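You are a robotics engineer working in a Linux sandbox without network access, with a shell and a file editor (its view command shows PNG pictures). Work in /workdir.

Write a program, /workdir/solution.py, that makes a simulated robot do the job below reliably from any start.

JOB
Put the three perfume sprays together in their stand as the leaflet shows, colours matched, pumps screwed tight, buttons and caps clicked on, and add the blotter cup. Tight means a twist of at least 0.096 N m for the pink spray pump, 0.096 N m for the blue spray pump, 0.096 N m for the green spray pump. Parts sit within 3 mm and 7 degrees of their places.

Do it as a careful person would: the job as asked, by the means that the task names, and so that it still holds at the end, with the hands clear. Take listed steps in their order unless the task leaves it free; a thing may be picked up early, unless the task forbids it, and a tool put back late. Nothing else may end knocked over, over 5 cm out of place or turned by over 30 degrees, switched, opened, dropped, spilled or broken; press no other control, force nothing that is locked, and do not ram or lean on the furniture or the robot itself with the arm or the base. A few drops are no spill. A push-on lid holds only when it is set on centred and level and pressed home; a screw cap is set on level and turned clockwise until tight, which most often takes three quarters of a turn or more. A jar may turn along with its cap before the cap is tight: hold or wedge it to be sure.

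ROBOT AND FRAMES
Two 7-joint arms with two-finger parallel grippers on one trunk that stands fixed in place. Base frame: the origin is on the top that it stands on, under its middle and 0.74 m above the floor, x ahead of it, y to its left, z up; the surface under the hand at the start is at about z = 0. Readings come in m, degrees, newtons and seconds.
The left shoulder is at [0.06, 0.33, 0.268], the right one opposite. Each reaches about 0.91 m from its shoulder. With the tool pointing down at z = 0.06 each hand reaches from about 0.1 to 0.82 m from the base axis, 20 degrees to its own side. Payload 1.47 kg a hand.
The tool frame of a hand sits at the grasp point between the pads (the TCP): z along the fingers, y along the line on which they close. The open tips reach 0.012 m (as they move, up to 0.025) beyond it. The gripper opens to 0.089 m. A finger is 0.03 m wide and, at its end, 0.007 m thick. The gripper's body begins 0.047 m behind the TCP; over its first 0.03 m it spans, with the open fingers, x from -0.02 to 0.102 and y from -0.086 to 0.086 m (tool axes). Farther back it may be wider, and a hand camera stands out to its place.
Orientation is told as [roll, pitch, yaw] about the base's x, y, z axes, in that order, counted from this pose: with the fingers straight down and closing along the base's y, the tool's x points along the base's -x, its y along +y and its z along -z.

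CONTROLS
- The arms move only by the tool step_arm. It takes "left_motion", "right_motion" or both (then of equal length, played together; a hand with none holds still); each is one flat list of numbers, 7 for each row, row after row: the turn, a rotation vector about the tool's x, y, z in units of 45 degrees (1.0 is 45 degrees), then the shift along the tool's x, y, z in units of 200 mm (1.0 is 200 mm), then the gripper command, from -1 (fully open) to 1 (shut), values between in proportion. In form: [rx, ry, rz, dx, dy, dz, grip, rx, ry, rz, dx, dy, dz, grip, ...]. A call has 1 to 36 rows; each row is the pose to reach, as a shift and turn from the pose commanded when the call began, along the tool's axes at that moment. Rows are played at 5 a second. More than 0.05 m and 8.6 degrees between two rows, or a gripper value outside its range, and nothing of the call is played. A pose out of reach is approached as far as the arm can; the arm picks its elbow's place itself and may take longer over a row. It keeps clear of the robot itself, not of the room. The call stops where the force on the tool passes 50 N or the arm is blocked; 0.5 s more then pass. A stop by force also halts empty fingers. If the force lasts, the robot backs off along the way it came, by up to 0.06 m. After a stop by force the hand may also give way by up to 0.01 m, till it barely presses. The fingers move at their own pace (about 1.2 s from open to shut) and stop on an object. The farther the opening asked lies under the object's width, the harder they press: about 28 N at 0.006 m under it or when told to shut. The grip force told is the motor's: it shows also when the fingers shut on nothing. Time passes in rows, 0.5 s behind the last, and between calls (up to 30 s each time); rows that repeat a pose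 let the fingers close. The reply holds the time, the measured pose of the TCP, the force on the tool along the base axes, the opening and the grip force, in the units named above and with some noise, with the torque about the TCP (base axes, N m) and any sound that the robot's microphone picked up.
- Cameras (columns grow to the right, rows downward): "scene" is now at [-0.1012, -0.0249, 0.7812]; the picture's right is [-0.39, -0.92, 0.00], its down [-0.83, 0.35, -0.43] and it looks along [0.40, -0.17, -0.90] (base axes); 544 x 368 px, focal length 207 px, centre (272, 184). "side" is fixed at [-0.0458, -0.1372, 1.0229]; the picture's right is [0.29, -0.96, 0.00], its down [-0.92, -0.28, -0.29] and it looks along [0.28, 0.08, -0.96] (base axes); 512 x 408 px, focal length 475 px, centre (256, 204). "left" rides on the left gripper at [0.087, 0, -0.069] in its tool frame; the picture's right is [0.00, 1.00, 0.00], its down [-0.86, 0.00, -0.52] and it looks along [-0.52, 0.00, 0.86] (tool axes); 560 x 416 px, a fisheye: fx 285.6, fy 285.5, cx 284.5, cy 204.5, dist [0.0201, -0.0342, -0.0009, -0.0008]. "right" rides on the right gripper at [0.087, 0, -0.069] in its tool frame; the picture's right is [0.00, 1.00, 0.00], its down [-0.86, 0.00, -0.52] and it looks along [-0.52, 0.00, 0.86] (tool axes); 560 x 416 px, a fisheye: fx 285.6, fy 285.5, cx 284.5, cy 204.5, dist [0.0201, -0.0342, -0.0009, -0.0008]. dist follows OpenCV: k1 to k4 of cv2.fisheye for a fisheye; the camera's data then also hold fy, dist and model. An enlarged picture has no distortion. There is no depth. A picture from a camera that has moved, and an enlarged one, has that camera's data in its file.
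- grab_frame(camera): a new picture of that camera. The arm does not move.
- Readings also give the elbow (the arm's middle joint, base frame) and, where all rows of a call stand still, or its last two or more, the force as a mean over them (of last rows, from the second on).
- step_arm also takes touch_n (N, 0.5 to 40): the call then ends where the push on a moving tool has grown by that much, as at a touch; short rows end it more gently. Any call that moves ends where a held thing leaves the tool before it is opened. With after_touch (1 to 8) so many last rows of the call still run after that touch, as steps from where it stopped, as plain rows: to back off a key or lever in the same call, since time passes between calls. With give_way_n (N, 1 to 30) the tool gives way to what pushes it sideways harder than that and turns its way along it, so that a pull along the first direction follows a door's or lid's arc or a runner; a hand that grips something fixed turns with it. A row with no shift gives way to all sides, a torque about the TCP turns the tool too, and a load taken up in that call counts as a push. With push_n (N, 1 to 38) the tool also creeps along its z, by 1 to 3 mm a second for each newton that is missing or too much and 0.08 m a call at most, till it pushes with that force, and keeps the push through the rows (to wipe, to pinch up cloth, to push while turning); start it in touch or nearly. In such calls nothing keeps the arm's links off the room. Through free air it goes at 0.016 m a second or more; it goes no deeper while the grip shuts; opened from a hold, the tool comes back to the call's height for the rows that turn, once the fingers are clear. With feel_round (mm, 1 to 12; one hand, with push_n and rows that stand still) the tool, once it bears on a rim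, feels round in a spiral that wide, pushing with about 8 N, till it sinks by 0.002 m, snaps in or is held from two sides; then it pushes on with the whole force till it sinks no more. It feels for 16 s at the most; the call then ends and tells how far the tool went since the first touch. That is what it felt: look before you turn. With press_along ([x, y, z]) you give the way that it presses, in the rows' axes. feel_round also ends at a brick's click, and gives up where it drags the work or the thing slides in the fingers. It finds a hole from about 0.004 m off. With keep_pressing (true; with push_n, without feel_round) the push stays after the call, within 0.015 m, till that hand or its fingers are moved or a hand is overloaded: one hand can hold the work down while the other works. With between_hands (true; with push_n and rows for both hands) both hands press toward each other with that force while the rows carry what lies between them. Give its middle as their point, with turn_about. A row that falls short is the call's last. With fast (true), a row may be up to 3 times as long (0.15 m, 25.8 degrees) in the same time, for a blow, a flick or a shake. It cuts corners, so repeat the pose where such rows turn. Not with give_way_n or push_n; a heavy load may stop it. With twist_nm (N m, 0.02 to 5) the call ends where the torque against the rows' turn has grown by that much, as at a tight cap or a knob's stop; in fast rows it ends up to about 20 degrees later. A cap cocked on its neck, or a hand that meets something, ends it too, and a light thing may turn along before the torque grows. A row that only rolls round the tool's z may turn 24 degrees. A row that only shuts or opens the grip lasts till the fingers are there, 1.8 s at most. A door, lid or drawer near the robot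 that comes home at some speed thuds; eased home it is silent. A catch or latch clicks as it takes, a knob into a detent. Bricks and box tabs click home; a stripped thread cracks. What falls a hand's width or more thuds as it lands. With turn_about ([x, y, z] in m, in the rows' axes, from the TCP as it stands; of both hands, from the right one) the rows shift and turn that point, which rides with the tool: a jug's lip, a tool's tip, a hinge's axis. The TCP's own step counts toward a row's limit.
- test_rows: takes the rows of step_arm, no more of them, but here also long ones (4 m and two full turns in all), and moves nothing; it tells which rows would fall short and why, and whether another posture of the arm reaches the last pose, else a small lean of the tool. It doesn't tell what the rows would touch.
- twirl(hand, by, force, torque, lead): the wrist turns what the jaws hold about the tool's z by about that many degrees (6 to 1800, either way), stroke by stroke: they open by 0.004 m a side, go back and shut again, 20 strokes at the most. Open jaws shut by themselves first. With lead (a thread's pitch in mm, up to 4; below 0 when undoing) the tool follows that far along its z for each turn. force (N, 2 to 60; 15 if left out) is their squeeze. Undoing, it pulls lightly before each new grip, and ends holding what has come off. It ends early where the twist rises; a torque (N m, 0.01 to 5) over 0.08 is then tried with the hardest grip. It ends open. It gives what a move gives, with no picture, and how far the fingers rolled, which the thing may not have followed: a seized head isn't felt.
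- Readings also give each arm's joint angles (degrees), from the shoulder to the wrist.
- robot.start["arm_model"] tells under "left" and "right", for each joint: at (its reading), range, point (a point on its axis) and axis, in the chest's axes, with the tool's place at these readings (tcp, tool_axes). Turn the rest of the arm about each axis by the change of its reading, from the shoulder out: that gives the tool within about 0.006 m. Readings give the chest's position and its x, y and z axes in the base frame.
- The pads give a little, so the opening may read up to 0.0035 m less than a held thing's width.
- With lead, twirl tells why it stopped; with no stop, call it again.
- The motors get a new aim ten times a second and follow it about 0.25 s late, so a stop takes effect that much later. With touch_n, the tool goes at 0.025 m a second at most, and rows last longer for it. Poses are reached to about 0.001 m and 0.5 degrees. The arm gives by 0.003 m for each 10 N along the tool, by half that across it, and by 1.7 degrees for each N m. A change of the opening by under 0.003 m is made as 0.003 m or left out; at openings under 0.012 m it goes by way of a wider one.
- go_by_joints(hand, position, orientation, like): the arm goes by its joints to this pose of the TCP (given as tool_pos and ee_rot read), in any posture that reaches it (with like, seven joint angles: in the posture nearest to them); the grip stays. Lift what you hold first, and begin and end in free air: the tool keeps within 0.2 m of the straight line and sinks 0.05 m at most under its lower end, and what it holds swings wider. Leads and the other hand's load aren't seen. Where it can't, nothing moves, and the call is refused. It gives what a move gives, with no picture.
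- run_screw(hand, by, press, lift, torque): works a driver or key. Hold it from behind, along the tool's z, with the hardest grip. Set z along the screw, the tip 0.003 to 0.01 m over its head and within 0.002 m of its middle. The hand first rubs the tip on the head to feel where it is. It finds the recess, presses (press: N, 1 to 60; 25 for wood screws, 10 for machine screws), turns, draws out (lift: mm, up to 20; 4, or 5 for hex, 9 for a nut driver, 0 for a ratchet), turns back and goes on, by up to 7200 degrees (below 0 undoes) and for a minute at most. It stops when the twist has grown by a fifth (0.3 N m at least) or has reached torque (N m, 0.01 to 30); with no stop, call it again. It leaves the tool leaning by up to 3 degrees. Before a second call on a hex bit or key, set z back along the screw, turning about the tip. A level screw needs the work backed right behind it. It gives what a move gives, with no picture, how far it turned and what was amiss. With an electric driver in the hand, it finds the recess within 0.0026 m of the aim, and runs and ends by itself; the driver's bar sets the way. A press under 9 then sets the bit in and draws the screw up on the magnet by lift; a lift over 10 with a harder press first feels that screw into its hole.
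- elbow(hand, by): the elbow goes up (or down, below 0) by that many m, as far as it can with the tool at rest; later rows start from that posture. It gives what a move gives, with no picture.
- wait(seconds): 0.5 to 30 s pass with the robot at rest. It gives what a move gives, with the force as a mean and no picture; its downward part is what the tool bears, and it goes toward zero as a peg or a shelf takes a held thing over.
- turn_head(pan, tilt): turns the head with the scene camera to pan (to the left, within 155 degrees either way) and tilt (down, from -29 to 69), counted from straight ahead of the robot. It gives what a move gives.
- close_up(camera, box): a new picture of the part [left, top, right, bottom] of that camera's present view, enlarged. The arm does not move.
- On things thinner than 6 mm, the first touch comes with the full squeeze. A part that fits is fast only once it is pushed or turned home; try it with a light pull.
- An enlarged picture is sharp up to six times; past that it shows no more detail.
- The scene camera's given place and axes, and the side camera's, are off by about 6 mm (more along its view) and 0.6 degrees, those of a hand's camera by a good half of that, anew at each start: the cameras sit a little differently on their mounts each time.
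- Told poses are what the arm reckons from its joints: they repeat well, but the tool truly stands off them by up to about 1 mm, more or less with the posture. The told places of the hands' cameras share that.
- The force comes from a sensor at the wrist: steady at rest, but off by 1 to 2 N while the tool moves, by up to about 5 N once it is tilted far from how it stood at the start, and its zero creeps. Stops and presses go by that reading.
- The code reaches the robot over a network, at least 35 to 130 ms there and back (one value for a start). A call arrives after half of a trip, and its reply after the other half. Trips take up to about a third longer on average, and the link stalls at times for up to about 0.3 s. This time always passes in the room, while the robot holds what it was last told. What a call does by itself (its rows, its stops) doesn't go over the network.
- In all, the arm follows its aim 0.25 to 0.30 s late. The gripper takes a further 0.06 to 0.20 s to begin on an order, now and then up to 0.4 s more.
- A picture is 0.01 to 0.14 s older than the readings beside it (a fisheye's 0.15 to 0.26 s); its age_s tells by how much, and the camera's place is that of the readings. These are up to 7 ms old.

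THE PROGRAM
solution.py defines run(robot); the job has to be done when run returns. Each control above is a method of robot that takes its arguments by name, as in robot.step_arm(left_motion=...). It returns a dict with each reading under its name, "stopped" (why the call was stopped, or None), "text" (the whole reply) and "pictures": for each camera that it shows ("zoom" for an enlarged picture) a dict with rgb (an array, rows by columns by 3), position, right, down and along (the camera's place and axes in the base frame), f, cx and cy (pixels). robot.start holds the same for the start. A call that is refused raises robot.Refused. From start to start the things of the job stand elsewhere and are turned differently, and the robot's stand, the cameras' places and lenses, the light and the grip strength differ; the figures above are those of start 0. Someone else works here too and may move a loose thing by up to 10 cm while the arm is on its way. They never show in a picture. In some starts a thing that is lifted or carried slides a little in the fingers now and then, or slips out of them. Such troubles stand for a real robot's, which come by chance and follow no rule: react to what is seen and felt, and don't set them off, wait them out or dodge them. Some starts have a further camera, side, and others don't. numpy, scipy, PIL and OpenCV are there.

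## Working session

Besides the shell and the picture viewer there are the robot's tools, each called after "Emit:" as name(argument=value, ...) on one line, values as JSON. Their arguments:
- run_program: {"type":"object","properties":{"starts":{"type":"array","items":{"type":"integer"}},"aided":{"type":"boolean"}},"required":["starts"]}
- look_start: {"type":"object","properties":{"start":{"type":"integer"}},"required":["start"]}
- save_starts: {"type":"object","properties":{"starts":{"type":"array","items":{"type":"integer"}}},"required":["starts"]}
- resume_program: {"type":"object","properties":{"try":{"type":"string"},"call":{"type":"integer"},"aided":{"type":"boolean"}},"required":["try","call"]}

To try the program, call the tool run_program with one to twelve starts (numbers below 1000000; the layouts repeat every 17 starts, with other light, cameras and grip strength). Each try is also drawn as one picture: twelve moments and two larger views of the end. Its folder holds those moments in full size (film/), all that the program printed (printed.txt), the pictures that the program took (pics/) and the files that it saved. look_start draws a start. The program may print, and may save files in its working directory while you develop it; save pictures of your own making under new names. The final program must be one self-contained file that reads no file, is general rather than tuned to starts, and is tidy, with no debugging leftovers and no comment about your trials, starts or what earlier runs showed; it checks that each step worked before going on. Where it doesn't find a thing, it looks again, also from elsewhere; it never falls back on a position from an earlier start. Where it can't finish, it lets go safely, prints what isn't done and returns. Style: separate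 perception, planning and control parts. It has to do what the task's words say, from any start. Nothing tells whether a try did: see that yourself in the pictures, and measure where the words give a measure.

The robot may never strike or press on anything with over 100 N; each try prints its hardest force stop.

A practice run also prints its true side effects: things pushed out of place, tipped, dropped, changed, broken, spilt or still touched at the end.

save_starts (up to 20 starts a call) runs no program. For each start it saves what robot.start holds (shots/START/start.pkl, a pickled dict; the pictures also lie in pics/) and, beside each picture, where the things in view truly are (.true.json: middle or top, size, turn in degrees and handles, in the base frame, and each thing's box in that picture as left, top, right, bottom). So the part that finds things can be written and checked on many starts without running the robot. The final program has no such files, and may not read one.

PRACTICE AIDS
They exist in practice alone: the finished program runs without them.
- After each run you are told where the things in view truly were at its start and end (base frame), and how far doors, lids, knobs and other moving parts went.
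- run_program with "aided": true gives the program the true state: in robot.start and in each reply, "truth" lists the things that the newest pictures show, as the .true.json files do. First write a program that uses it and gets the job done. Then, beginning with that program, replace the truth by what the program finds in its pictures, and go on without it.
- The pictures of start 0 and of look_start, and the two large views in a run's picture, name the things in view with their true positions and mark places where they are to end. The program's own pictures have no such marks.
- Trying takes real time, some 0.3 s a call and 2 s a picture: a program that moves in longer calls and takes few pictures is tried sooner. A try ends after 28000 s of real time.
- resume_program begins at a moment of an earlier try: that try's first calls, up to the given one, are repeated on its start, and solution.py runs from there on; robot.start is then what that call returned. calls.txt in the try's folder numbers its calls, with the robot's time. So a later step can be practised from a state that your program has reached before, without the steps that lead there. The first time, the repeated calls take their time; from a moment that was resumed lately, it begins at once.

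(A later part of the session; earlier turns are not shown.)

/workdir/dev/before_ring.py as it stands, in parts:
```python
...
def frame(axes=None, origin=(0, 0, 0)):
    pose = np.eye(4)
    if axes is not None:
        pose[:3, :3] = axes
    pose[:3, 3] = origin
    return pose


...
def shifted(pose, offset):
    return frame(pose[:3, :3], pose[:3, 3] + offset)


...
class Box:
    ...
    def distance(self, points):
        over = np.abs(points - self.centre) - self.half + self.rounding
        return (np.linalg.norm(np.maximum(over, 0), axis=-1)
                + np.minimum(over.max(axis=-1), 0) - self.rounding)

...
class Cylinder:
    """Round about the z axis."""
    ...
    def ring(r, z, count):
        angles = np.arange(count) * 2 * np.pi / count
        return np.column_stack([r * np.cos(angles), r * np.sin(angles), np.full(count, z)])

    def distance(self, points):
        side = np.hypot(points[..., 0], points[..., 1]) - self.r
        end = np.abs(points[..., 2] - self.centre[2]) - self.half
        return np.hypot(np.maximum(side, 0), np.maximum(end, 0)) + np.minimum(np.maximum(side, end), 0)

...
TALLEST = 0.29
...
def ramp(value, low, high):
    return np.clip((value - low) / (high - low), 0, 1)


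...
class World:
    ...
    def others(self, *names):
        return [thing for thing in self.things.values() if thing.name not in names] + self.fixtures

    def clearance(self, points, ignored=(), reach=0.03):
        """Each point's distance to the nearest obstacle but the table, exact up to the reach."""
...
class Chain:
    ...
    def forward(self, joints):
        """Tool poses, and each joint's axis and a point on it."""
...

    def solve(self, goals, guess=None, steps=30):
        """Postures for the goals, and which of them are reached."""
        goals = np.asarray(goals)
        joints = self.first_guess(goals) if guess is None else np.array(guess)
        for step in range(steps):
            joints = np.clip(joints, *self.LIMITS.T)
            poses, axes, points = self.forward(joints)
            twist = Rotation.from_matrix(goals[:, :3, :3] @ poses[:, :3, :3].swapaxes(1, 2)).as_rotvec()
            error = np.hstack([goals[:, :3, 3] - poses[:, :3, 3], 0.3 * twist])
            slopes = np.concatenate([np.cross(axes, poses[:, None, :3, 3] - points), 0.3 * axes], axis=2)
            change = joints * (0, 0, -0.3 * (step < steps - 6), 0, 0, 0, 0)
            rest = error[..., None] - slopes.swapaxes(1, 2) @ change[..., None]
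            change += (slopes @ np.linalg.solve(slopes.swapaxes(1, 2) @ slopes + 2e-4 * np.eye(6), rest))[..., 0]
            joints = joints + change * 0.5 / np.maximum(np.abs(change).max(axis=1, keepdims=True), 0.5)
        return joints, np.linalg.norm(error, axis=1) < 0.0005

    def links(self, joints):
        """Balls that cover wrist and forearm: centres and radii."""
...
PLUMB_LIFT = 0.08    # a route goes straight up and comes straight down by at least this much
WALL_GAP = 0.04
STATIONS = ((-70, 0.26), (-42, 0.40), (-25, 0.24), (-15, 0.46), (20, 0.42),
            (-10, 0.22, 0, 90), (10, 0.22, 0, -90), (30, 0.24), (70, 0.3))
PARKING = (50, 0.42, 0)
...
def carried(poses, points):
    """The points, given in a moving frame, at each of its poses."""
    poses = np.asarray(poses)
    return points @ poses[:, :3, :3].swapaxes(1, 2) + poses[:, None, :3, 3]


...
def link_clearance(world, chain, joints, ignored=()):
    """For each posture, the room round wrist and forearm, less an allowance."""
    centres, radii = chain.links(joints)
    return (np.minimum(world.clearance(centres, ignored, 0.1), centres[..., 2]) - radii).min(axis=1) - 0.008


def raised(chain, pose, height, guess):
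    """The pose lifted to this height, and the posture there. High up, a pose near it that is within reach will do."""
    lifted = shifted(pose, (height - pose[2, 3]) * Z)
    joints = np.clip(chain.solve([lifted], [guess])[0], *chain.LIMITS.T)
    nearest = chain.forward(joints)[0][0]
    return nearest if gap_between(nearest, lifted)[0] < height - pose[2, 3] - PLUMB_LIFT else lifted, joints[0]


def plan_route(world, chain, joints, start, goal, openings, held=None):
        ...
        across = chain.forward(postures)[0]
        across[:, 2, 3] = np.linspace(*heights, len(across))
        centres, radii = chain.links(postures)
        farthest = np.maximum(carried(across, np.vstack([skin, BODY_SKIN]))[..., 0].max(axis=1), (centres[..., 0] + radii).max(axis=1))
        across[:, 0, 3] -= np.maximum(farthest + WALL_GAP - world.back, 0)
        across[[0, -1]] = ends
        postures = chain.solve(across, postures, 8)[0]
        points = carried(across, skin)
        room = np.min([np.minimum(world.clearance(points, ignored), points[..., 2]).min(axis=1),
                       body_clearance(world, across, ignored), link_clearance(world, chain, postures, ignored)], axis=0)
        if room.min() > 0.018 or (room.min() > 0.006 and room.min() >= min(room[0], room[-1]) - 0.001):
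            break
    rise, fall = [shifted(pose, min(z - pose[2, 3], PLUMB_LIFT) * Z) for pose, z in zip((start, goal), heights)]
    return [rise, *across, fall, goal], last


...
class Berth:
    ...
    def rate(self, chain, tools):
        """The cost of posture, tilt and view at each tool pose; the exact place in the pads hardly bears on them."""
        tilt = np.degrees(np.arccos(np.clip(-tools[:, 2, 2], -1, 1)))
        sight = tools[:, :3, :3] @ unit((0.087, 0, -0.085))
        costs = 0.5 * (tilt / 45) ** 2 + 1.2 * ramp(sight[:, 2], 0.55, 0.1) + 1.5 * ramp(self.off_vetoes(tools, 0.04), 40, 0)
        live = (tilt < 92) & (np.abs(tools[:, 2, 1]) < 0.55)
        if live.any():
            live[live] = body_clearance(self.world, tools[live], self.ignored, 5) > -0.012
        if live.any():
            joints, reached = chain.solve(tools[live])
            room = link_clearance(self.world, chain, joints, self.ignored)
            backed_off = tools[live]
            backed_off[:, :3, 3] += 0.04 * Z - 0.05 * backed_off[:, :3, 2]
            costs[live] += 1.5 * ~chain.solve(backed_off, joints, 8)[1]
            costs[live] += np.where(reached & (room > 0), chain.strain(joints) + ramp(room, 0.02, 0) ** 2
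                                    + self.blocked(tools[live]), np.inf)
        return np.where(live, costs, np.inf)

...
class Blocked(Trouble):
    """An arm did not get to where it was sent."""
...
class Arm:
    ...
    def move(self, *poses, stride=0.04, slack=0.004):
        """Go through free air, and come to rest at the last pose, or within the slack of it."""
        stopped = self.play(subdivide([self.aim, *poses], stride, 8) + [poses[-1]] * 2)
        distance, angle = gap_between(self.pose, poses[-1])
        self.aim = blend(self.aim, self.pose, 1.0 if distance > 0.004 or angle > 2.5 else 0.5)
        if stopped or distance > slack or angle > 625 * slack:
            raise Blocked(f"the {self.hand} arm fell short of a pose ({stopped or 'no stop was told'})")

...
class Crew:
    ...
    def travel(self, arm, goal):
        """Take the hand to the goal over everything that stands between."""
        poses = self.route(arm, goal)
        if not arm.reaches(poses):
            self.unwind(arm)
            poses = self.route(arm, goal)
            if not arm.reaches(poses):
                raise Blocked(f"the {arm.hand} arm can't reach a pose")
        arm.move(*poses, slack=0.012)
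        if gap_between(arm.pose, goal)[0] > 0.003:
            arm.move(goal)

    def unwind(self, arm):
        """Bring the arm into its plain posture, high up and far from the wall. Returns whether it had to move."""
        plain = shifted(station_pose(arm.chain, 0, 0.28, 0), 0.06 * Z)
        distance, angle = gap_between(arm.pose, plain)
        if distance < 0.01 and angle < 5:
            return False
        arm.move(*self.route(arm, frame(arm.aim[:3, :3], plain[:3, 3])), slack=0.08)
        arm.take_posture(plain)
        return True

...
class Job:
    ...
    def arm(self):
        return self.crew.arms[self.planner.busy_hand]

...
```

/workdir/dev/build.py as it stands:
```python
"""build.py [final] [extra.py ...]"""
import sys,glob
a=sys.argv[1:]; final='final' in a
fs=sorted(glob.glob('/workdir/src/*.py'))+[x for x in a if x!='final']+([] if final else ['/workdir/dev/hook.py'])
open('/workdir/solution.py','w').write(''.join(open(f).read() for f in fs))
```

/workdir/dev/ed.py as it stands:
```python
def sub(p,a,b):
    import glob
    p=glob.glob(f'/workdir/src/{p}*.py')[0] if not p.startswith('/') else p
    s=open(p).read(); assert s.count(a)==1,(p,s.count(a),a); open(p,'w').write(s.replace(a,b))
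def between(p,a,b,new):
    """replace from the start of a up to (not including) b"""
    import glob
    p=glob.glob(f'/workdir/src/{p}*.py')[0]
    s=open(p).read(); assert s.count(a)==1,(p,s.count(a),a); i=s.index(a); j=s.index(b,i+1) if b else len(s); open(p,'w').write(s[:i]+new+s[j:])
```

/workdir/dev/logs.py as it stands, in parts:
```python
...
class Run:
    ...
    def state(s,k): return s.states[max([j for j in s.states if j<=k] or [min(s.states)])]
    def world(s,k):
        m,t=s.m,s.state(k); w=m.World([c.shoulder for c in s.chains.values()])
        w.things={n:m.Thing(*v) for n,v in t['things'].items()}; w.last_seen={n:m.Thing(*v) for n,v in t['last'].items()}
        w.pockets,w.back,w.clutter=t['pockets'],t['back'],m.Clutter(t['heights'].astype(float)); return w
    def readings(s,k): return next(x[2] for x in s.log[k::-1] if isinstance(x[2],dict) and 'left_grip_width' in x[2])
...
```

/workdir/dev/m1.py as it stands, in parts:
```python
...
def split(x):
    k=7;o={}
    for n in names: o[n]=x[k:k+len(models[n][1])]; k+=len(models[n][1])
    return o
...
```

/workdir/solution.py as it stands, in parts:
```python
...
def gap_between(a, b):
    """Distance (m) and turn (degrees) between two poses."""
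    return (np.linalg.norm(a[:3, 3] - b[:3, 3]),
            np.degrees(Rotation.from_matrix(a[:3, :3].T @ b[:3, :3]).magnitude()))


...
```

```bash
cd /workdir && export PYTHONPATH=dev:$PYTHONPATH OMP_NUM_THREADS=1; python3 - <<'E'
from ed import *
sub('55','''def raised(''','''def wrist_clearance(world, tools):
    """For each tool pose, the room round the wrist, on whichever side of the tool's axis the robot may put it."""
    return world.clearance(carried(tools, Cylinder.ring(0.08, -0.247, 12)), reach=0.1).min(axis=1) - 0.05


def is_cramped(world, chain, joints, goal):
    """Whether the arm, going on from this posture, would come nearer to things at the goal than is planned for."""
    own, plain = chain.solve([goal], [joints], plain=False)[0], chain.solve([goal])[0]
    return link_clearance(world, chain, own)[0] < min(link_clearance(world, chain, plain)[0], 0) - 0.008


def raised(''')
sub('55','''room = np.min([np.minimum(world.clearance(points, ignored), points[..., 2]).min(axis=1),
''','''room = np.min([np.minimum(world.clearance(points, ignored), points[..., 2]).min(axis=1), wrist_clearance(world, across),
''')
sub('50','''    def solve(self, goals, guess=None, steps=30):
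        """Postures for the goals, and which of them are reached."""''','''    def solve(self, goals, guess=None, steps=30, plain=True):
        """Postures for the goals, and which of them are reached. A plain one keeps the limits and has the elbow up."""''')
sub('50','joints = np.clip(joints, *self.LIMITS.T)\n','joints = np.clip(joints, *self.LIMITS.T) if plain else joints\n')
sub('50','-0.3 * (step < steps - 6)','-0.3 * (plain and step < steps - 6)')
sub('60','''            costs[live] += 1.5 * ~chain.solve(backed_off, joints, 8)[1]
''','''            costs[live] += 1.5 * ~chain.solve(backed_off, joints, 8)[1]
            costs[live] += ramp(wrist_clearance(self.world, tools[live]), 0.005, -0.015)
''')
E
cat > dev/t62.py <<'E'
import sys,glob
from logs import *
n=0
for d in sorted(sum([glob.glob(f'runs/{a}_start*') for a in sys.argv[1:]],[])):
    R=Run(d); m=R.m; k0=min(R.states); Ws={}
    for k,(nm,kw,r) in enumerate(R.log[:-1]):
        if nm=='test_rows' and R.log[k+1][0]=='step_arm' and k>k0:
            h=list(kw)[0].split('_')[0]; j=k+1
            while j+1<len(R.log) and R.log[j+1][0]=='step_arm' and h+'_motion' in R.log[j+1][1]: j+=1
            s=R.state(k); W=Ws.get(id(s)) or R.world(k); Ws={id(s):W}
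            ch=R.chains[h]; J=np.radians([R.readings(j)[h+'_joint angles']]); P=ch.forward(J)[0][0]; n+=1
            if P[2,3]>0.3: continue
            g=m.shifted(P,-0.05*m.Z); c=m.is_cramped(W,ch,J[0],g); w=m.wrist_clearance(W,[g])[0]
            if c or w<0.005:
                own=ch.solve([g],J,plain=False)[0]; C,rad=ch.links(own); D=W.clearance(C,(),.1)[0]-rad
                print(d[5:],j,h,P[:3,3].round(2),'cramped' if c else '',f'ring {w*1000:.0f} own {D.min()*1000:.0f} ball {D.argmin()} {C[0,D.argmin()].round(2)} fix {min(f.distance(C[0,D.argmin()]) for f in W.fixtures)*1000:.0f}')
print(n)
E
python3 dev/t62.py 047 048 > dev/o1.txt & python3 dev/t62.py 049 051; wait; cat dev/o1.txt
```

```text
049_start24 324 left [ 0.2  -0.33  0.09]  ring -18 own 54 ball 0 [ 0.23 -0.28  0.23] fix 99
049_start24 353 right [0.38 0.28 0.06]  ring -41 own -7 ball 2 [0.16 0.28 0.14] fix 38
049_start24 509 right [0.38 0.27 0.06]  ring -41 own -7 ball 2 [0.16 0.28 0.14] fix 38
049_start24 515 right [0.38 0.27 0.06]  ring -39 own -3 ball 2 [0.16 0.27 0.14] fix 42
049_start24 557 right [ 0.41 -0.06  0.09]  ring -28 own 44 ball 3 [ 0.45 -0.2   0.26] fix 328
049_start24 579 right [0.34 0.27 0.06]  ring -5 own 19 ball 4 [0.3  0.05 0.14] fix 244
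049_start24 591 right [ 0.34 -0.12  0.18]  ring -12 own 68 ball 1 [ 0.44 -0.06  0.33] fix 377
049_start24 861 left [ 0.14 -0.13  0.11]  ring -27 own 50 ball 0 [ 0.14 -0.13  0.26] fix 95
049_start32 243 right [0.14 0.17 0.11] cramped ring -5 own -67 ball 8 [-0.02 -0.02  0.41] fix -12
049_start32 293 right [0.42 0.09 0.11]  ring -11 own 62 ball 0 [0.42 0.09 0.26] fix 353
049_start32 395 right [0.29 0.27 0.06] cramped ring -19 own -72 ball 10 [-0.03  0.01  0.38] fix -17
049_start32 523 right [0.17 0.2  0.09]  ring -51 own 31 ball 2 [0.17 0.2  0.3 ] fix 76
049_start32 632 right [0.41 0.16 0.09]  ring -7 own 67 ball 0 [0.41 0.16 0.24] fix 305
049_start33 254 right [0.17 0.19 0.11] cramped ring -45 own -71 ball 9 [-0.03 -0.01  0.44] fix -16
049_start33 280 right [0.44 0.15 0.11]  ring -16 own 46 ball 0 [0.44 0.15 0.26] fix 342
049_start33 314 right [0.43 0.1  0.11]  ring 4 own 72 ball 0 [0.43 0.1  0.26] fix 352
049_start33 434 right [0.22 0.19 0.06]  ring -47 own 5 ball 2 [0.02 0.08 0.14] fix 50
049_start33 446 right [0.33 0.1  0.18]  ring 0 own 69 ball 3 [0.46 0.09 0.35] fix 382
049_start41 309 left [ 0.2  -0.33  0.09]  ring -19 own 53 ball 0 [ 0.23 -0.28  0.23] fix 98
049_start41 339 right [0.38 0.28 0.06]  ring -40 own -7 ball 2 [0.16 0.28 0.14] fix 38
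049_start41 419 right [0.38 0.28 0.06]  ring -41 own -7 ball 2 [0.16 0.27 0.14] fix 38
049_start41 425 right [0.38 0.27 0.06]  ring -38 own -4 ball 2 [0.16 0.27 0.14] fix 41
049_start41 467 right [ 0.41 -0.07  0.09]  ring -24 own 47 ball 3 [ 0.45 -0.2   0.26] fix 327
049_start41 489 right [0.34 0.27 0.06]  ring -6 own 18 ball 4 [0.31 0.05 0.14] fix 245
049_start41 496 right [0.35 0.26 0.06]  ring -13 own 8 ball 4 [0.31 0.04 0.13] fix 249
049_start41 508 right [ 0.34 -0.12  0.18]  ring -10 own 71 ball 1 [ 0.44 -0.06  0.33] fix 378
049_start41 780 left [ 0.14 -0.13  0.11]  ring -29 own 49 ball 0 [ 0.14 -0.13  0.26] fix 94
051_start101 238 right [0.17 0.19 0.11] cramped ring -44 own -72 ball 9 [-0.03 -0.01  0.44] fix -17
051_start101 266 right [0.44 0.15 0.11]  ring -7 own 54 ball 0 [0.44 0.15 0.26] fix 342
051_start101 338 right [0.22 0.19 0.06]  ring -47 own 5 ball 2 [0.02 0.08 0.14] fix 50
051_start101 418 right [0.34 0.34 0.06]  ring -24 own 36 ball 4 [0.3  0.14 0.17] fix 226
051_start101 430 right [0.33 0.04 0.18]  ring 4 own 89 ball 2 [0.44 0.11 0.35] fix 359
051_start101 467 left [ 0.15 -0.15  0.09]  ring 2 own 72 ball 3 [ 0.15 -0.01  0.26] fix 122
051_start101 498 left [ 0.2  -0.12  0.08]  ring -40 own 39 ball 2 [ 0.2  -0.25  0.26] fix 84
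051_start101 539 left [ 0.13 -0.16  0.06]  ring 1 own 67 ball 0 [ 0.18 -0.14  0.2 ] fix 112
051_start101 554 left [0.31 0.09 0.17] cramped ring 129 own -13 ball 8 [0.02 0.07 0.41] fix 42
051_start101 668 left [ 0.25 -0.28  0.09]  ring -7 own 74 ball 2 [ 0.25 -0.28  0.3 ] fix 119
051_start101 749 right [0.22 0.36 0.09]  ring 0 own 55 ball 4 [0.22 0.25 0.27] fix 105
051_start102 233 right [0.17 0.15 0.11]  ring -32 own 48 ball 0 [0.17 0.15 0.26] fix 93
051_start102 340 right [0.33 0.17 0.06]  ring -49 own 4 ball 2 [ 0.45 -0.03  0.14] fix 383
051_start102 512 right [0.26 0.05 0.16] cramped ring 101 own -1 ball 8 [ 0.06 -0.07  0.47] fix 54
051_start102 527 right [0.16 0.03 0.09] cramped ring 6 own -37 ball 6 [ 0.02 -0.05  0.34] fix 18
051_start102 539 right [0.3  0.22 0.08] cramped ring 52 own -19 ball 10 [0.06 0.01 0.44] fix 36
051_start102 552 right [0.33 0.17 0.06] cramped ring -49 own -52 ball 5 [ 0.49 -0.04  0.13] fix 429
051_start102 614 left [ 0.28 -0.08  0.17]  ring -49 own 5 ball 4 [ 0.47 -0.12  0.29] fix 379
051_start102 679 left [ 0.18 -0.16  0.09]  ring -25 own 58 ball 2 [ 0.18 -0.16  0.3 ] fix 103
051_start102 836 right [0.17 0.24 0.09]  ring -3 own 66 ball 0 [0.21 0.22 0.23] fix 111
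051_start102 877 left [0.45 0.25 0.09]  ring -11 own 63 ball 0 [0.45 0.25 0.24] fix 322
051_start102 909 left [ 0.17 -0.22  0.11]  ring 3 own 75 ball 0 [ 0.23 -0.22  0.25] fix 120
051_start103 231 left [ 0.43 -0.26  0.11]  ring -11 own 65 ball 0 [ 0.42 -0.2   0.25] fix 305
051_start103 255 left [ 0.41 -0.16  0.11]  ring -3 own 47 ball 10 [0.13 0.01 0.46] fix 102
051_start103 350 right [ 0.32 -0.03  0.17] cramped ring 58 own -51 ball 10 [ 0.03 -0.02  0.47] fix 4
051_start103 400 left [ 0.2  -0.18  0.08]  ring -10 own 69 ball 2 [ 0.2  -0.18  0.29] fix 114
051_start103 424 left [ 0.3  -0.11  0.17]  ring -25 own 52 ball 2 [ 0.12 -0.11  0.31] fix 97
051_start103 467 left [ 0.31 -0.17  0.18] cramped ring -30 own -71 ball 8 [-0.02  0.01  0.38] fix -16
051_start103 550 left [ 0.18 -0.25  0.09]  ring 1 own 69 ball 0 [ 0.23 -0.24  0.23] fix 114
051_start103 666 right [0.16 0.01 0.09]  ring -1 own 33 ball 4 [ 0.1  -0.05  0.29] fix 83
051_start104 230 right [0.42 0.06 0.11]  ring -13 own 56 ball 0 [0.42 0.06 0.26] fix 360
051_start104 357 right [0.28 0.23 0.09]  ring -26 own 50 ball 2 [0.22 0.27 0.29] fix 95
051_start104 379 right [0.36 0.27 0.06]  ring -49 own -13 ball 2 [0.47 0.07 0.14] fix 407
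051_start104 391 right [0.34 0.06 0.18]  ring -28 own 54 ball 1 [0.44 0.11 0.33] fix 356
051_start104 435 left [ 0.14 -0.09  0.09]  ring -34 own 11 ball 3 [ 0.09 -0.03  0.28] fix 61
051_start104 506 right [0.36 0.27 0.06]  ring -49 own -13 ball 2 [0.47 0.07 0.14] fix 407
051_start104 518 right [ 0.34 -0.07  0.18]  ring -15 own 69 ball 2 [ 0.45 -0.    0.35] fix 415
051_start104 690 left [ 0.17 -0.15  0.09]  ring -27 own 54 ball 0 [ 0.17 -0.15  0.24] fix 99
496
047_start19 386 right [0.28 0.19 0.08] cramped ring 43 own -75 ball 9 [-0.    0.01  0.39] fix -20
047_start19 466 left [ 0.14 -0.09  0.09]  ring -36 own 10 ball 3 [ 0.08 -0.02  0.28] fix 60
047_start19 543 right [0.36 0.27 0.06]  ring -49 own -14 ball 2 [0.47 0.07 0.14] fix 406
047_start19 667 right [0.36 0.33 0.1 ]  ring -52 own 18 ball 2 [0.16 0.23 0.18] fix 63
047_start19 803 left [ 0.17 -0.15  0.09]  ring -28 own 53 ball 2 [ 0.17 -0.15  0.3 ] fix 98
047_start20 306 right [0.14 0.02 0.11]  ring -7 own 4 ball 4 [ 0.08 -0.02  0.31] fix 54
047_start20 351 right [0.32 0.32 0.06] cramped ring 8 own -13 ball 10 [0.07 0.04 0.33] fix 42
047_start20 357 right [0.31 0.32 0.06] cramped ring 12 own -21 ball 10 [0.06 0.04 0.32] fix 34
047_start20 451 right [0.4  0.18 0.06] cramped ring -13 own -15 ball 4 [ 0.33 -0.05  0.09] fix 270
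047_start20 704 right [0.21 0.28 0.13]  ring -51 own 34 ball 0 [0.21 0.28 0.28] fix 79
047_start20 709 right [0.21 0.27 0.09]  ring -48 own 35 ball 2 [0.21 0.27 0.3 ] fix 80
047_start20 749 right [0.27 0.18 0.09] cramped ring 47 own -33 ball 10 [ 0.05 -0.02  0.48] fix 22
047_start20 848 left [ 0.19 -0.19  0.11]  ring -32 own 52 ball 0 [ 0.19 -0.19  0.26] fix 97
047_start23 406 left [ 0.4  -0.03  0.06]  ring -31 own 18 ball 0 [ 0.37 -0.2   0.11] fix 262
047_start23 458 left [ 0.27 -0.06  0.17]  ring -31 own 21 ball 2 [ 0.09 -0.02  0.31] fix 66
047_start23 491 left [ 0.12 -0.06  0.09] cramped ring -23 own -73 ball 7 [0.01 0.01 0.39] fix -18
047_start23 539 right [0.14 0.15 0.12]  ring -52 own 30 ball 2 [0.14 0.15 0.33] fix 75
047_start23 544 right [0.15 0.16 0.09]  ring -45 own 26 ball 2 [0.15 0.16 0.3 ] fix 71
047_start23 582 right [0.15 0.02 0.09]  ring 1 own 51 ball 4 [ 0.12 -0.05  0.28] fix 101
047_start23 644 right [0.19 0.25 0.09]  ring 0 own 71 ball 0 [0.24 0.25 0.23] fix 116
047_start23 744 left [ 0.23 -0.35  0.11]  ring -4 own 70 ball 0 [ 0.25 -0.3   0.25] fix 115
047_start35 241 left [ 0.43 -0.26  0.11]  ring -16 own 63 ball 0 [ 0.43 -0.2   0.25] fix 307
047_start35 265 left [ 0.41 -0.16  0.11]  ring -4 own 52 ball 10 [0.13 0.01 0.46] fix 107
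047_start35 391 left [ 0.23 -0.22  0.06]  ring -3 own 78 ball 0 [ 0.23 -0.22  0.21] fix 123
047_start35 404 left [ 0.2  -0.18  0.08]  ring -10 own 68 ball 0 [ 0.2  -0.18  0.23] fix 113
047_start35 425 left [ 0.31 -0.11  0.17]  ring -25 own 51 ball 2 [ 0.12 -0.11  0.31] fix 96
047_start35 468 left [ 0.31 -0.17  0.18] cramped ring -30 own -72 ball 8 [-0.02  0.01  0.38] fix -17
047_start35 551 left [ 0.18 -0.25  0.09]  ring 0 own 68 ball 0 [ 0.23 -0.24  0.23] fix 113
047_start35 668 right [0.16 0.01 0.09]  ring 1 own 49 ball 4 [ 0.12 -0.06  0.29] fix 99
048_start26 234 left [ 0.43 -0.1   0.11]  ring -14 own 61 ball 0 [ 0.43 -0.1   0.26] fix 353
048_start26 372 left [ 0.29 -0.36  0.08]  ring -19 own 66 ball 2 [ 0.23 -0.25  0.26] fix 111
048_start26 414 left [ 0.23 -0.19  0.09]  ring -42 own 37 ball 2 [ 0.2  -0.25  0.29] fix 82
048_start26 519 right [0.47 0.22 0.06]  ring -4 own 50 ball 0 [0.32 0.13 0.11] fix 252
048_start26 658 left [ 0.42 -0.18  0.09]  ring -16 own 58 ball 0 [ 0.43 -0.18  0.24] fix 313
048_start26 831 left [ 0.21 -0.34  0.11]  ring 4 own 53 ball 3 [ 0.23 -0.25  0.3 ] fix 103
048_start27 240 right [0.2  0.23 0.11] cramped ring 22 own -59 ball 10 [ 0.02 -0.    0.46] fix -4
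048_start27 353 left [ 0.43 -0.33  0.06]  ring -45 own 15 ball 4 [ 0.35 -0.11  0.11] fix 289
048_start27 360 left [ 0.43 -0.33  0.06]  ring -48 own 19 ball 4 [ 0.35 -0.11  0.12] fix 291
048_start27 410 right [ 0.42 -0.19  0.09]  ring -15 own 57 ball 0 [ 0.42 -0.19  0.24] fix 304
048_start27 432 right [0.33 0.12 0.06]  ring -49 own 19 ball 2 [ 0.45 -0.08  0.14] fix 381
048_start27 438 right [0.33 0.11 0.06]  ring -48 own 24 ball 0 [ 0.41 -0.04  0.11] fix 348
048_start27 639 right [0.15 0.12 0.09]  ring -23 own 57 ball 2 [0.15 0.12 0.3 ] fix 102
048_start27 783 left [ 0.21 -0.23  0.09]  ring -25 own 59 ball 2 [ 0.21 -0.23  0.3 ] fix 104
048_start27 815 left [ 0.14 -0.03  0.09]  ring -14 own 40 ball 3 [0.11 0.05 0.29] fix 90
048_start27 848 left [ 0.16 -0.2   0.11]  ring -6 own 68 ball 0 [ 0.21 -0.21  0.25] fix 113
048_start27 860 left [ 0.41 -0.03  0.13]  ring -2 own 56 ball 0 [0.44 0.01 0.27] fix 398
048_start30 253 left [ 0.2  -0.1   0.11]  ring 0 own 76 ball 3 [0.15 0.   0.29] fix 126
048_start30 279 left [ 0.15 -0.14  0.11] cramped ring -41 own -41 ball 8 [0.04 0.04 0.46] fix 14
048_start30 291 left [ 0.32 -0.12  0.13] cramped ring 86 own -20 ball 10 [0.06 0.04 0.5 ] fix 35
048_start30 304 left [ 0.2  -0.26  0.09] cramped ring 12 own -50 ball 10 [ 0.03 -0.01  0.45] fix 5
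048_start30 316 left [0.36 0.33 0.08] cramped ring 106 own -54 ball 10 [0.23 0.62 0.23] fix 253
048_start30 417 right [0.49 0.24 0.06]  ring -21 own -29 ball 4 [0.35 0.03 0.06] fix 284
048_start30 479 right [0.27 0.19 0.06] cramped ring -27 own -10 ball 10 [0.07 0.01 0.35] fix 45
048_start30 491 right [ 0.34 -0.12  0.18]  ring -9 own 68 ball 1 [ 0.44 -0.06  0.33] fix 377
048_start30 534 right [0.19 0.15 0.09]  ring -7 own 72 ball 2 [0.19 0.15 0.3 ] fix 117
048_start30 741 right [0.1  0.12 0.09]  ring -8 own 62 ball 0 [0.16 0.12 0.23] fix 107
048_start30 778 left [ 0.2  -0.18  0.11]  ring -16 own 69 ball 2 [ 0.2  -0.18  0.32] fix 114
048_start31 291 right [0.17 0.12 0.11]  ring -15 own 69 ball 4 [0.14 0.04 0.3 ] fix 119
048_start31 384 right [0.33 0.27 0.08] cramped ring 64 own -26 ball 10 [0.05 0.04 0.37] fix 29
048_start31 401 right [0.36 0.22 0.06]  ring -49 own -9 ball 2 [0.47 0.02 0.14] fix 410
048_start31 413 right [0.34 0.11 0.18]  ring -29 own 54 ball 1 [0.44 0.16 0.33] fix 334
048_start31 481 right [0.34 0.04 0.18]  ring -26 own 57 ball 1 [0.44 0.1  0.33] fix 363
048_start31 628 left [0.4  0.14 0.09]  ring -1 own 75 ball 0 [0.4  0.14 0.24] fix 309
048_start31 717 right [0.18 0.22 0.09]  ring -43 own 39 ball 2 [0.18 0.22 0.3 ] fix 84
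048_start31 752 right [0.43 0.17 0.09]  ring -31 own 42 ball 3 [0.44 0.09 0.29] fix 370
477
```

```bash
cd /workdir && export PYTHONPATH=dev:$PYTHONPATH OMP_NUM_THREADS=1; python3 - <<'E'
from ed import *
between('55','def wrist_clearance','def raised(','''def wrist_clearance(world, tools):
    """For each tool pose, the room round the wrist, on whichever side of the tool's axis the robot may put it."""
    return world.clearance(carried(tools, Cylinder.ring(0.08, -0.247, 12)), OWN_BODY, 0.1).min(axis=1) - 0.05


def is_cramped(world, chain, joints, goal):
    """Whether the arm, going on from this posture to the goal and a little past it, comes nearer to things than planned."""
    goals = [goal, goal @ frame(origin=0.06 * Z)]
    own, plain = (link_clearance(world, chain, postures, OWN_BODY).min()
                  for postures, _ in (chain.solve(goals, [joints] * 2, plain=False), chain.solve(goals)))
    return own < min(plain - 0.008, 0)


''')
sub('55','WALL_GAP = 0.04\n','WALL_GAP = 0.04\nOWN_BODY = ("mast", "base")    # the robot keeps its arms off these by itself\n')
sub('60','ramp(wrist_clearance(self.world, tools[live]), 0.005, -0.015)','ramp(wrist_clearance(self.world, tools[live]), 0.005, -0.015) * (tilt[live] > 40)')
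sub('75','''        arm.move(*poses, slack=0.012)
''','''        if poses[-3][2, 3] > goal[2, 3] + 0.001:
            arm.move(*poses[:-2], slack=0.02)
            poses = poses[-2:]
            self.check_posture(arm, goal)
        arm.move(*poses, slack=0.012)
        self.check_posture(arm, goal)
''')
sub('75','''    def unwind(''','''    def check_posture(self, arm, goal):
        if goal[2, 3] < TALLEST and is_cramped(self.world, arm.chain, arm.joints, goal):
            self.unwind(arm)
            raise Blocked(f"the posture that the {arm.hand} arm took leaves it too little room")

    def unwind(''')
E
sed -i 's/g=m.shifted(P,-0.05\*m.Z)/g=P/; s/if c or w<0.005/if c/; s/W.clearance(C,(),.1)/W.clearance(C,m.OWN_BODY,.1)/' dev/t62.py; python3 dev/t62.py 047 048 > dev/o1.txt & python3 dev/t62.py 049 051; wait; cat dev/o1.txt
```

```text
049_start32 243 right [0.14 0.17 0.11] cramped ring -3 own -65 ball 7 [ 0.02 -0.    0.42] fix -10
049_start32 395 right [0.29 0.27 0.06] cramped ring 1 own -76 ball 10 [-0.03 -0.01  0.43] fix -21
049_start33 254 right [0.17 0.19 0.11] cramped ring -43 own -74 ball 8 [0.01 0.   0.45] fix -19
051_start101 238 right [0.17 0.19 0.11] cramped ring -42 own -76 ball 8 [0.   0.   0.45] fix -21
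051_start101 554 left [0.31 0.09 0.17] cramped ring 129 own -6 ball 8 [0.01 0.08 0.44] fix 49
051_start102 509 right [0.26 0.05 0.16] cramped ring 112 own 8 ball 8 [ 0.05 -0.08  0.5 ] fix 63
051_start102 512 right [0.26 0.05 0.16] cramped ring 112 own 7 ball 8 [ 0.05 -0.08  0.5 ] fix 62
051_start102 527 right [0.16 0.03 0.09] cramped ring 6 own -27 ball 6 [ 0.01 -0.06  0.38] fix 28
051_start102 539 right [0.3  0.22 0.08] cramped ring 52 own -23 ball 10 [ 0.06 -0.01  0.47] fix 32
051_start102 552 right [0.33 0.17 0.06] cramped ring -49 own -49 ball 4 [ 0.5  -0.02  0.13] fix 439
051_start103 350 right [ 0.32 -0.03  0.17] cramped ring 58 own -46 ball 10 [ 0.03 -0.04  0.5 ] fix 9
051_start103 467 left [ 0.31 -0.17  0.18] cramped ring -32 own -62 ball 7 [0.02 0.01 0.39] fix -7
051_start104 478 left [ 0.18 -0.01  0.09] cramped ring 30 own 5 ball 6 [0.06 0.08 0.4 ] fix 60
496
047_start19 374 right [ 0.27 -0.04  0.11] cramped ring 86 own 16 ball 8 [ 0.01 -0.1   0.42] fix 71
047_start19 386 right [0.28 0.19 0.08] cramped ring 43 own -75 ball 9 [-0.01 -0.01  0.43] fix -20
047_start20 306 right [0.14 0.02 0.11] cramped ring -7 own 2 ball 4 [ 0.08 -0.02  0.36] fix 52
047_start20 351 right [0.32 0.32 0.06] cramped ring 12 own -13 ball 10 [0.07 0.02 0.37] fix 42
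047_start20 357 right [0.31 0.32 0.06] cramped ring 6 own -21 ball 10 [0.06 0.03 0.37] fix 34
047_start20 451 right [0.4  0.18 0.06] cramped ring 1 own 25 ball 4 [ 0.34 -0.06  0.14] fix 276
047_start20 749 right [0.27 0.18 0.09] cramped ring 47 own -25 ball 10 [ 0.05 -0.05  0.51] fix 30
047_start23 491 left [ 0.12 -0.06  0.09] cramped ring -23 own -59 ball 7 [0.01 0.02 0.43] fix -4
047_start35 468 left [ 0.31 -0.17  0.18] cramped ring -33 own -62 ball 7 [0.02 0.01 0.39] fix -7
048_start27 240 right [0.2  0.23 0.11] cramped ring 29 own -59 ball 10 [ 0.02 -0.02  0.48] fix -4
048_start30 279 left [ 0.15 -0.14  0.11] cramped ring -38 own -16 ball 7 [0.06 0.03 0.46] fix 39
048_start30 291 left [ 0.32 -0.12  0.13] cramped ring 105 own 1 ball 10 [0.05 0.07 0.53] fix 56
048_start30 304 left [ 0.2  -0.26  0.09] cramped ring 15 own -51 ball 10 [0.03 0.01 0.47] fix 4
048_start30 316 left [0.36 0.33 0.08] cramped ring 138 own -54 ball 10 [0.24 0.62 0.26] fix 257
048_start30 479 right [0.27 0.19 0.06] cramped ring -1 own -10 ball 10 [ 0.07 -0.02  0.4 ] fix 45
048_start31 384 right [0.33 0.27 0.08] cramped ring 64 own -31 ball 10 [0.05 0.03 0.4 ] fix 24
048_start31 532 left [ 0.32 -0.04  0.17] cramped ring 13 own 1 ball 10 [ 0.08 -0.02  0.43] fix 56
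477
```

```bash
cd /workdir && export PYTHONPATH=dev:$PYTHONPATH OMP_NUM_THREADS=1; python3 - <<'E'
from ed import *
sub('45','return [thing for thing in self.things.values() if thing.name not in names] + self.fixtures','return [thing for thing in [*self.things.values(), *self.fixtures] if thing.name not in names]')
E
python3 dev/t62.py 047 048 > dev/o1.txt & python3 dev/t62.py 049 051; wait; cat dev/o1.txt
```

```text
051_start102 552 right [0.33 0.17 0.06] cramped ring -49 own -49 ball 4 [ 0.5  -0.02  0.13] fix 439
496
047_start20 351 right [0.32 0.32 0.06] cramped ring 44 own 43 ball 3 [0.26 0.08 0.15] fix 205
047_start20 451 right [0.4  0.18 0.06] cramped ring 1 own 25 ball 4 [ 0.34 -0.06  0.14] fix 276
048_start30 316 left [0.36 0.33 0.08] cramped ring 138 own -54 ball 10 [0.24 0.62 0.26] fix 257
477
```

```bash
cd /workdir && export PYTHONPATH=dev:$PYTHONPATH OMP_NUM_THREADS=1; python3 - <<'E'
from ed import *
between('75','        if poses[-3][2, 3] > goal','    def unwind(','''        arm.move(*poses[:-2], slack=0.015)
        if goal[2, 3] < TALLEST and is_cramped(self.world, arm.chain, arm.joints, goal):
            self.unwind(arm)
            raise Blocked(f"the posture that the {arm.hand} arm took leaves it too little room")
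        if gap_between(arm.pose, goal)[0] > 0.003:
            arm.move(*poses[-2:], slack=0.005)

''')
E
sed -n '/def travel/,/def park/p' src/75_crew.py; python3 dev/build.py dev/spy.py; python3 -m pyflakes solution.py 2>/dev/null | head
```

```text
    def travel(self, arm, goal):
        """Take the hand to the goal over everything that stands between."""
        poses = self.route(arm, goal)
        if not arm.reaches(poses):
            self.unwind(arm)
            poses = self.route(arm, goal)
            if not arm.reaches(poses):
                raise Blocked(f"the {arm.hand} arm can't reach a pose")
        arm.move(*poses[:-2], slack=0.015)
        if goal[2, 3] < TALLEST and is_cramped(self.world, arm.chain, arm.joints, goal):
            self.unwind(arm)
            raise Blocked(f"the posture that the {arm.hand} arm took leaves it too little room")
        if gap_between(arm.pose, goal)[0] > 0.003:
            arm.move(*poses[-2:], slack=0.005)

    def unwind(self, arm):
        """Bring the arm into its plain posture, high up and far from the wall. Returns whether it had to move."""
        plain = shifted(station_pose(arm.chain, 0, 0.28, 0), 0.06 * Z)
        distance, angle = gap_between(arm.pose, plain)
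        if distance < 0.01 and angle < 5:
            return False
        arm.move(*self.route(arm, frame(arm.aim[:3, :3], plain[:3, 3])), slack=0.08)
        arm.take_posture(plain)
        return True

    def park(self, arm):
```

Emit:
run_program(starts=[119,105,115,109], aided=true)

```text
start 119: the program ran to its end; ended at 5 s after 3 calls; force stops 0; side effects: none; picture: runs/052_start119/film.png
truly, at the start (base frame, m): marble perfume stand middle [0.264, -0.039, 0.014], turned -91.0 degrees; pink perfume bottle middle [0.17, 0.154, 0.031], turned -72.0 degrees; blue perfume bottle middle [0.189, 0.094, 0.031], turned 40.0 degrees; green perfume bottle middle [0.359, 0.217, 0.031], turned 145.0 degrees; blotter cup middle [0.155, -0.216, 0.042], turned 121.0 degrees; pink spray pump middle [0.391, -0.346, 0.012], turned 102.0 degrees; pink spray button middle [0.436, -0.032, 0.007], turned 153.0 degrees; pink spray cap middle [0.386, 0.026, 0.014], turned 84.0 degrees; blue spray pump middle [0.165, 0.019, 0.012], turned 129.0 degrees; blue spray button middle [0.186, -0.17, 0.007], turned -105.0 degrees; blue spray cap middle [0.153, 0.252, 0.014], turned 29.0 degrees; green spray pump middle [0.184, -0.286, 0.012], turned 33.0 degrees; green spray button middle [0.307, -0.391, 0.007], turned 161.0 degrees; green spray cap middle [0.454, 0.251, 0.014], turned -77.0 degrees; powder brush middle [0.445, -0.467, 0.034], turned -90.0 degrees; pump holder middle [0.328, -0.25, 0.025], turned -87.0 degrees
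truly, at the end (base frame, m): marble perfume stand middle [0.264, -0.039, 0.014], turned -91.0 degrees; pink perfume bottle middle [0.17, 0.154, 0.031], turned -72.0 degrees; blue perfume bottle middle [0.189, 0.094, 0.031], turned 40.0 degrees; green perfume bottle middle [0.359, 0.217, 0.031], turned 145.0 degrees; blotter cup middle [0.155, -0.216, 0.042], turned 121.0 degrees; pink spray pump middle [0.391, -0.346, 0.012], turned 102.0 degrees; pink spray button middle [0.436, -0.032, 0.007], turned 153.0 degrees; pink spray cap middle [0.386, 0.026, 0.014], turned 84.0 degrees; blue spray pump middle [0.165, 0.019, 0.012], turned 129.0 degrees; blue spray button middle [0.186, -0.17, 0.007], turned -105.0 degrees; blue spray cap middle [0.153, 0.252, 0.014], turned 29.0 degrees; green spray pump middle [0.184, -0.286, 0.012], turned 33.0 degrees; green spray button middle [0.307, -0.391, 0.007], turned 161.0 degrees; green spray cap middle [0.454, 0.251, 0.014], turned -77.0 degrees; perfume spray leaflet middle [0.571, -0.009, 0.133], turned -86.0 degrees; powder brush middle [0.445, -0.467, 0.034], turned -90.0 degrees

start 105: the program ran to its end; ended at 5 s after 3 calls; force stops 0; side effects: none; picture: runs/052_start105/film.png
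truly, at the start (base frame, m): marble perfume stand middle [0.314, 0.011, 0.014], turned -91.0 degrees; pink perfume bottle middle [0.404, -0.061, 0.031], turned -30.0 degrees; blue perfume bottle middle [0.456, 0.345, 0.031], turned -160.0 degrees; green perfume bottle middle [0.145, 0.024, 0.031], turned 75.0 degrees; blotter cup middle [0.186, -0.187, 0.042], turned 84.0 degrees; pink spray pump middle [0.234, 0.053, 0.012], turned -117.0 degrees; pink spray button middle [0.406, -0.288, 0.007], turned 6.0 degrees; pink spray cap middle [0.27, 0.181, 0.014], turned 121.0 degrees; blue spray pump middle [0.398, -0.24, 0.012], turned 0.0 degrees; blue spray button middle [0.246, -0.08, 0.007], turned -39.0 degrees; blue spray cap middle [0.151, -0.084, 0.014], turned 63.0 degrees; green spray pump middle [0.437, 0.061, 0.012], turned 136.0 degrees; green spray button middle [0.208, 0.278, 0.007], turned -144.0 degrees; green spray cap middle [0.229, 0.005, 0.014], turned 171.0 degrees; pump holder middle [0.32, -0.19, 0.025], turned -90.0 degrees; perfume spray leaflet middle [0.606, -0.06, 0.133], turned -87.0 degrees
truly, at the end (base frame, m): marble perfume stand middle [0.314, 0.011, 0.014], turned -91.0 degrees; pink perfume bottle middle [0.404, -0.061, 0.031], turned -30.0 degrees; blue perfume bottle middle [0.456, 0.345, 0.031], turned -160.0 degrees; green perfume bottle middle [0.145, 0.024, 0.031], turned 75.0 degrees; blotter cup middle [0.186, -0.187, 0.042], turned 84.0 degrees; pink spray pump middle [0.234, 0.053, 0.012], turned -117.0 degrees; pink spray button middle [0.406, -0.288, 0.007], turned 6.0 degrees; pink spray cap middle [0.27, 0.181, 0.014], turned 121.0 degrees; blue spray pump middle [0.398, -0.24, 0.012], turned 0.0 degrees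; blue spray button middle [0.246, -0.08, 0.007], turned -39.0 degrees; blue spray cap middle [0.151, -0.084, 0.014], turned 63.0 degrees; green spray pump middle [0.437, 0.061, 0.012], turned 136.0 degrees; green spray button middle [0.208, 0.278, 0.007], turned -144.0 degrees; green spray cap middle [0.229, 0.005, 0.014], turned 171.0 degrees; perfume spray leaflet middle [0.606, -0.06, 0.133], turned -87.0 degrees; pump holder middle [0.32, -0.19, 0.025], turned -90.0 degrees

start 115: the program ran to its end; ended at 5 s after 3 calls; force stops 0; side effects: none; picture: runs/052_start115/film.png
truly, at the start (base frame, m): marble perfume stand middle [0.325, -0.095, 0.014], turned -90.0 degrees; pink perfume bottle middle [0.32, 0.073, 0.031], turned 83.0 degrees; blue perfume bottle middle [0.216, -0.112, 0.031], turned -25.0 degrees; green perfume bottle middle [0.147, -0.141, 0.031], turned -165.0 degrees; blotter cup middle [0.201, -0.183, 0.042], turned 90.0 degrees; pink spray pump middle [0.182, -0.272, 0.012], turned -70.0 degrees; pink spray button middle [0.191, 0.149, 0.007], turned -7.0 degrees; pink spray cap middle [0.403, 0.174, 0.014], turned 61.0 degrees; blue spray pump middle [0.408, -0.034, 0.012], turned 39.0 degrees; blue spray button middle [0.088, 0.034, 0.007], turned 34.0 degrees; blue spray cap middle [0.559, 0.132, 0.014], turned 53.0 degrees; green spray pump middle [0.147, -0.046, 0.012], turned -89.0 degrees; green spray button middle [0.204, 0.003, 0.007], turned -174.0 degrees; green spray cap middle [0.082, 0.12, 0.014], turned -148.0 degrees; perfume spray leaflet middle [0.578, -0.16, 0.133], turned -97.0 degrees; pump holder middle [0.32, -0.29, 0.025], turned -90.0 degrees
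truly, at the end (base frame, m): marble perfume stand middle [0.325, -0.095, 0.014], turned -90.0 degrees; pink perfume bottle middle [0.32, 0.073, 0.031], turned 83.0 degrees; blue perfume bottle middle [0.216, -0.112, 0.031], turned -25.0 degrees; green perfume bottle middle [0.147, -0.141, 0.031], turned -165.0 degrees; blotter cup middle [0.201, -0.183, 0.042], turned 90.0 degrees; pink spray pump middle [0.182, -0.272, 0.012], turned -70.0 degrees; pink spray button middle [0.191, 0.149, 0.007], turned -7.0 degrees; pink spray cap middle [0.403, 0.174, 0.014], turned 61.0 degrees; blue spray pump middle [0.408, -0.034, 0.012], turned 39.0 degrees; blue spray button middle [0.088, 0.034, 0.007], turned 34.0 degrees; blue spray cap middle [0.559, 0.132, 0.014], turned 53.0 degrees; green spray pump middle [0.147, -0.046, 0.012], turned -89.0 degrees; green spray button middle [0.204, 0.003, 0.007], turned -174.0 degrees; green spray cap middle [0.082, 0.12, 0.014], turned -148.0 degrees; perfume spray leaflet middle [0.578, -0.16, 0.133], turned -97.0 degrees; pump holder middle [0.32, -0.29, 0.025], turned -90.0 degrees

start 109: the program ran to its end; ended at 4 s after 3 calls; force stops 0; side effects: none; picture: runs/052_start109/film.png
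truly, at the start (base frame, m): marble perfume stand middle [0.325, -0.095, 0.014], turned -90.0 degrees; pink perfume bottle middle [0.363, 0.089, 0.031], turned -7.0 degrees; blue perfume bottle middle [0.481, 0.133, 0.031], turned 143.0 degrees; green perfume bottle middle [0.408, -0.186, 0.031], turned 47.0 degrees; blotter cup middle [0.143, -0.128, 0.042], turned -88.0 degrees; pink spray pump middle [0.172, -0.331, 0.012], turned 147.0 degrees; pink spray button middle [0.368, 0.146, 0.007], turned -115.0 degrees; pink spray cap middle [0.175, -0.043, 0.014], turned -84.0 degrees; blue spray pump middle [0.245, -0.103, 0.012], turned -25.0 degrees; blue spray button middle [0.401, -0.132, 0.007], turned 96.0 degrees; blue spray cap middle [0.282, 0.194, 0.014], turned 175.0 degrees; green spray pump middle [0.396, -0.04, 0.012], turned -59.0 degrees; green spray button middle [0.313, 0.061, 0.007], turned -57.0 degrees; green spray cap middle [0.464, 0.031, 0.014], turned -176.0 degrees; pump holder middle [0.32, -0.29, 0.025], turned -90.0 degrees; perfume spray leaflet middle [0.614, -0.128, 0.133], turned -90.0 degrees
truly, at the end (base frame, m): marble perfume stand middle [0.325, -0.095, 0.014], turned -90.0 degrees; pink perfume bottle middle [0.363, 0.089, 0.031], turned -7.0 degrees; blue perfume bottle middle [0.481, 0.133, 0.031], turned 143.0 degrees; green perfume bottle middle [0.408, -0.186, 0.031], turned 47.0 degrees; blotter cup middle [0.143, -0.128, 0.042], turned -88.0 degrees; pink spray pump middle [0.172, -0.331, 0.012], turned 147.0 degrees; pink spray button middle [0.368, 0.146, 0.007], turned -115.0 degrees; pink spray cap middle [0.175, -0.043, 0.014], turned -84.0 degrees; blue spray pump middle [0.245, -0.103, 0.012], turned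 -25.0 degrees; blue spray button middle [0.401, -0.132, 0.007], turned 96.0 degrees; blue spray cap middle [0.282, 0.194, 0.014], turned 175.0 degrees; green spray pump middle [0.396, -0.04, 0.012], turned -59.0 degrees; green spray button middle [0.313, 0.061, 0.007], turned -57.0 degrees; green spray cap middle [0.464, 0.031, 0.014], turned -176.0 degrees; pump holder middle [0.32, -0.29, 0.025], turned -90.0 degrees; perfume spray leaflet middle [0.614, -0.128, 0.133], turned -90.0 degrees
```

```bash
cd /workdir && cat runs/052_start119/dev.txt | cut -c1-700; grep -n "others(" src/*.py | grep -v "others()" | head -20
```

```text
[3] CRASH   File "solution.py", line 1130, in wrist_clearance     return world.clearance(carried(tools, Cylinder.ring(0.08, -0.247, 12)), OWN_BODY, 0.1).min(axis=1) - 0.05            ~~~~~~~~~~~~~~~^^^^^^^^^^^^^^^^^^^^^^^^^^^^^^^^^^^^^^^^^^^^^^^^^^^^^^^^^^^^^^^^   File "solution.py", line 989, in clearance     nearby = 2 * centres @ flat.T - np.einsum("ij,ij->i", flat, flat) > ((centres ** 2).sum(axis=1) - radii ** 2)[:, None]              ~~~~~~~~~~~~^~~~~~~~ ValueError: matmul: Input operand 1 has a mismatch in its core dimension 0, with gufunc signature (n?,k),(k,m?)->(n?,m?) (size 3 is different from 0)
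[3] real s 3 cpu 1 MB 190 {'step_arm': 3}
src/45_world.py:80:    def others(self, *names):
src/45_world.py:86:        distances, things = np.minimum(self.clutter.distance(flat), self.back - flat[:, 0]), self.others(*ignored)
src/65_plan.py:45:    loose = [thing for thing in world.others(part.name) if thing.kind in SEATS and not is_on_seat(world, thing)]
src/65_plan.py:53:    others = world.others(part.name, "stand", *[f"{part.colour} {kind}" for kind in ("pump", "button") if part.kind == "cap"])
src/75_crew.py:126:            reading = slab.kind == "stand" and read_strips(slab, near, world.others(slab.name))
src/75_crew.py:149:                views, points, world.others(thing.name), 6)
src/80_skills.py:47:        others, known = self.world.others(thing.name), self.world[thing.name]
src/80_skills.py:101:        turned = true_attitude(seen, views, self.world.others(part.name))
```

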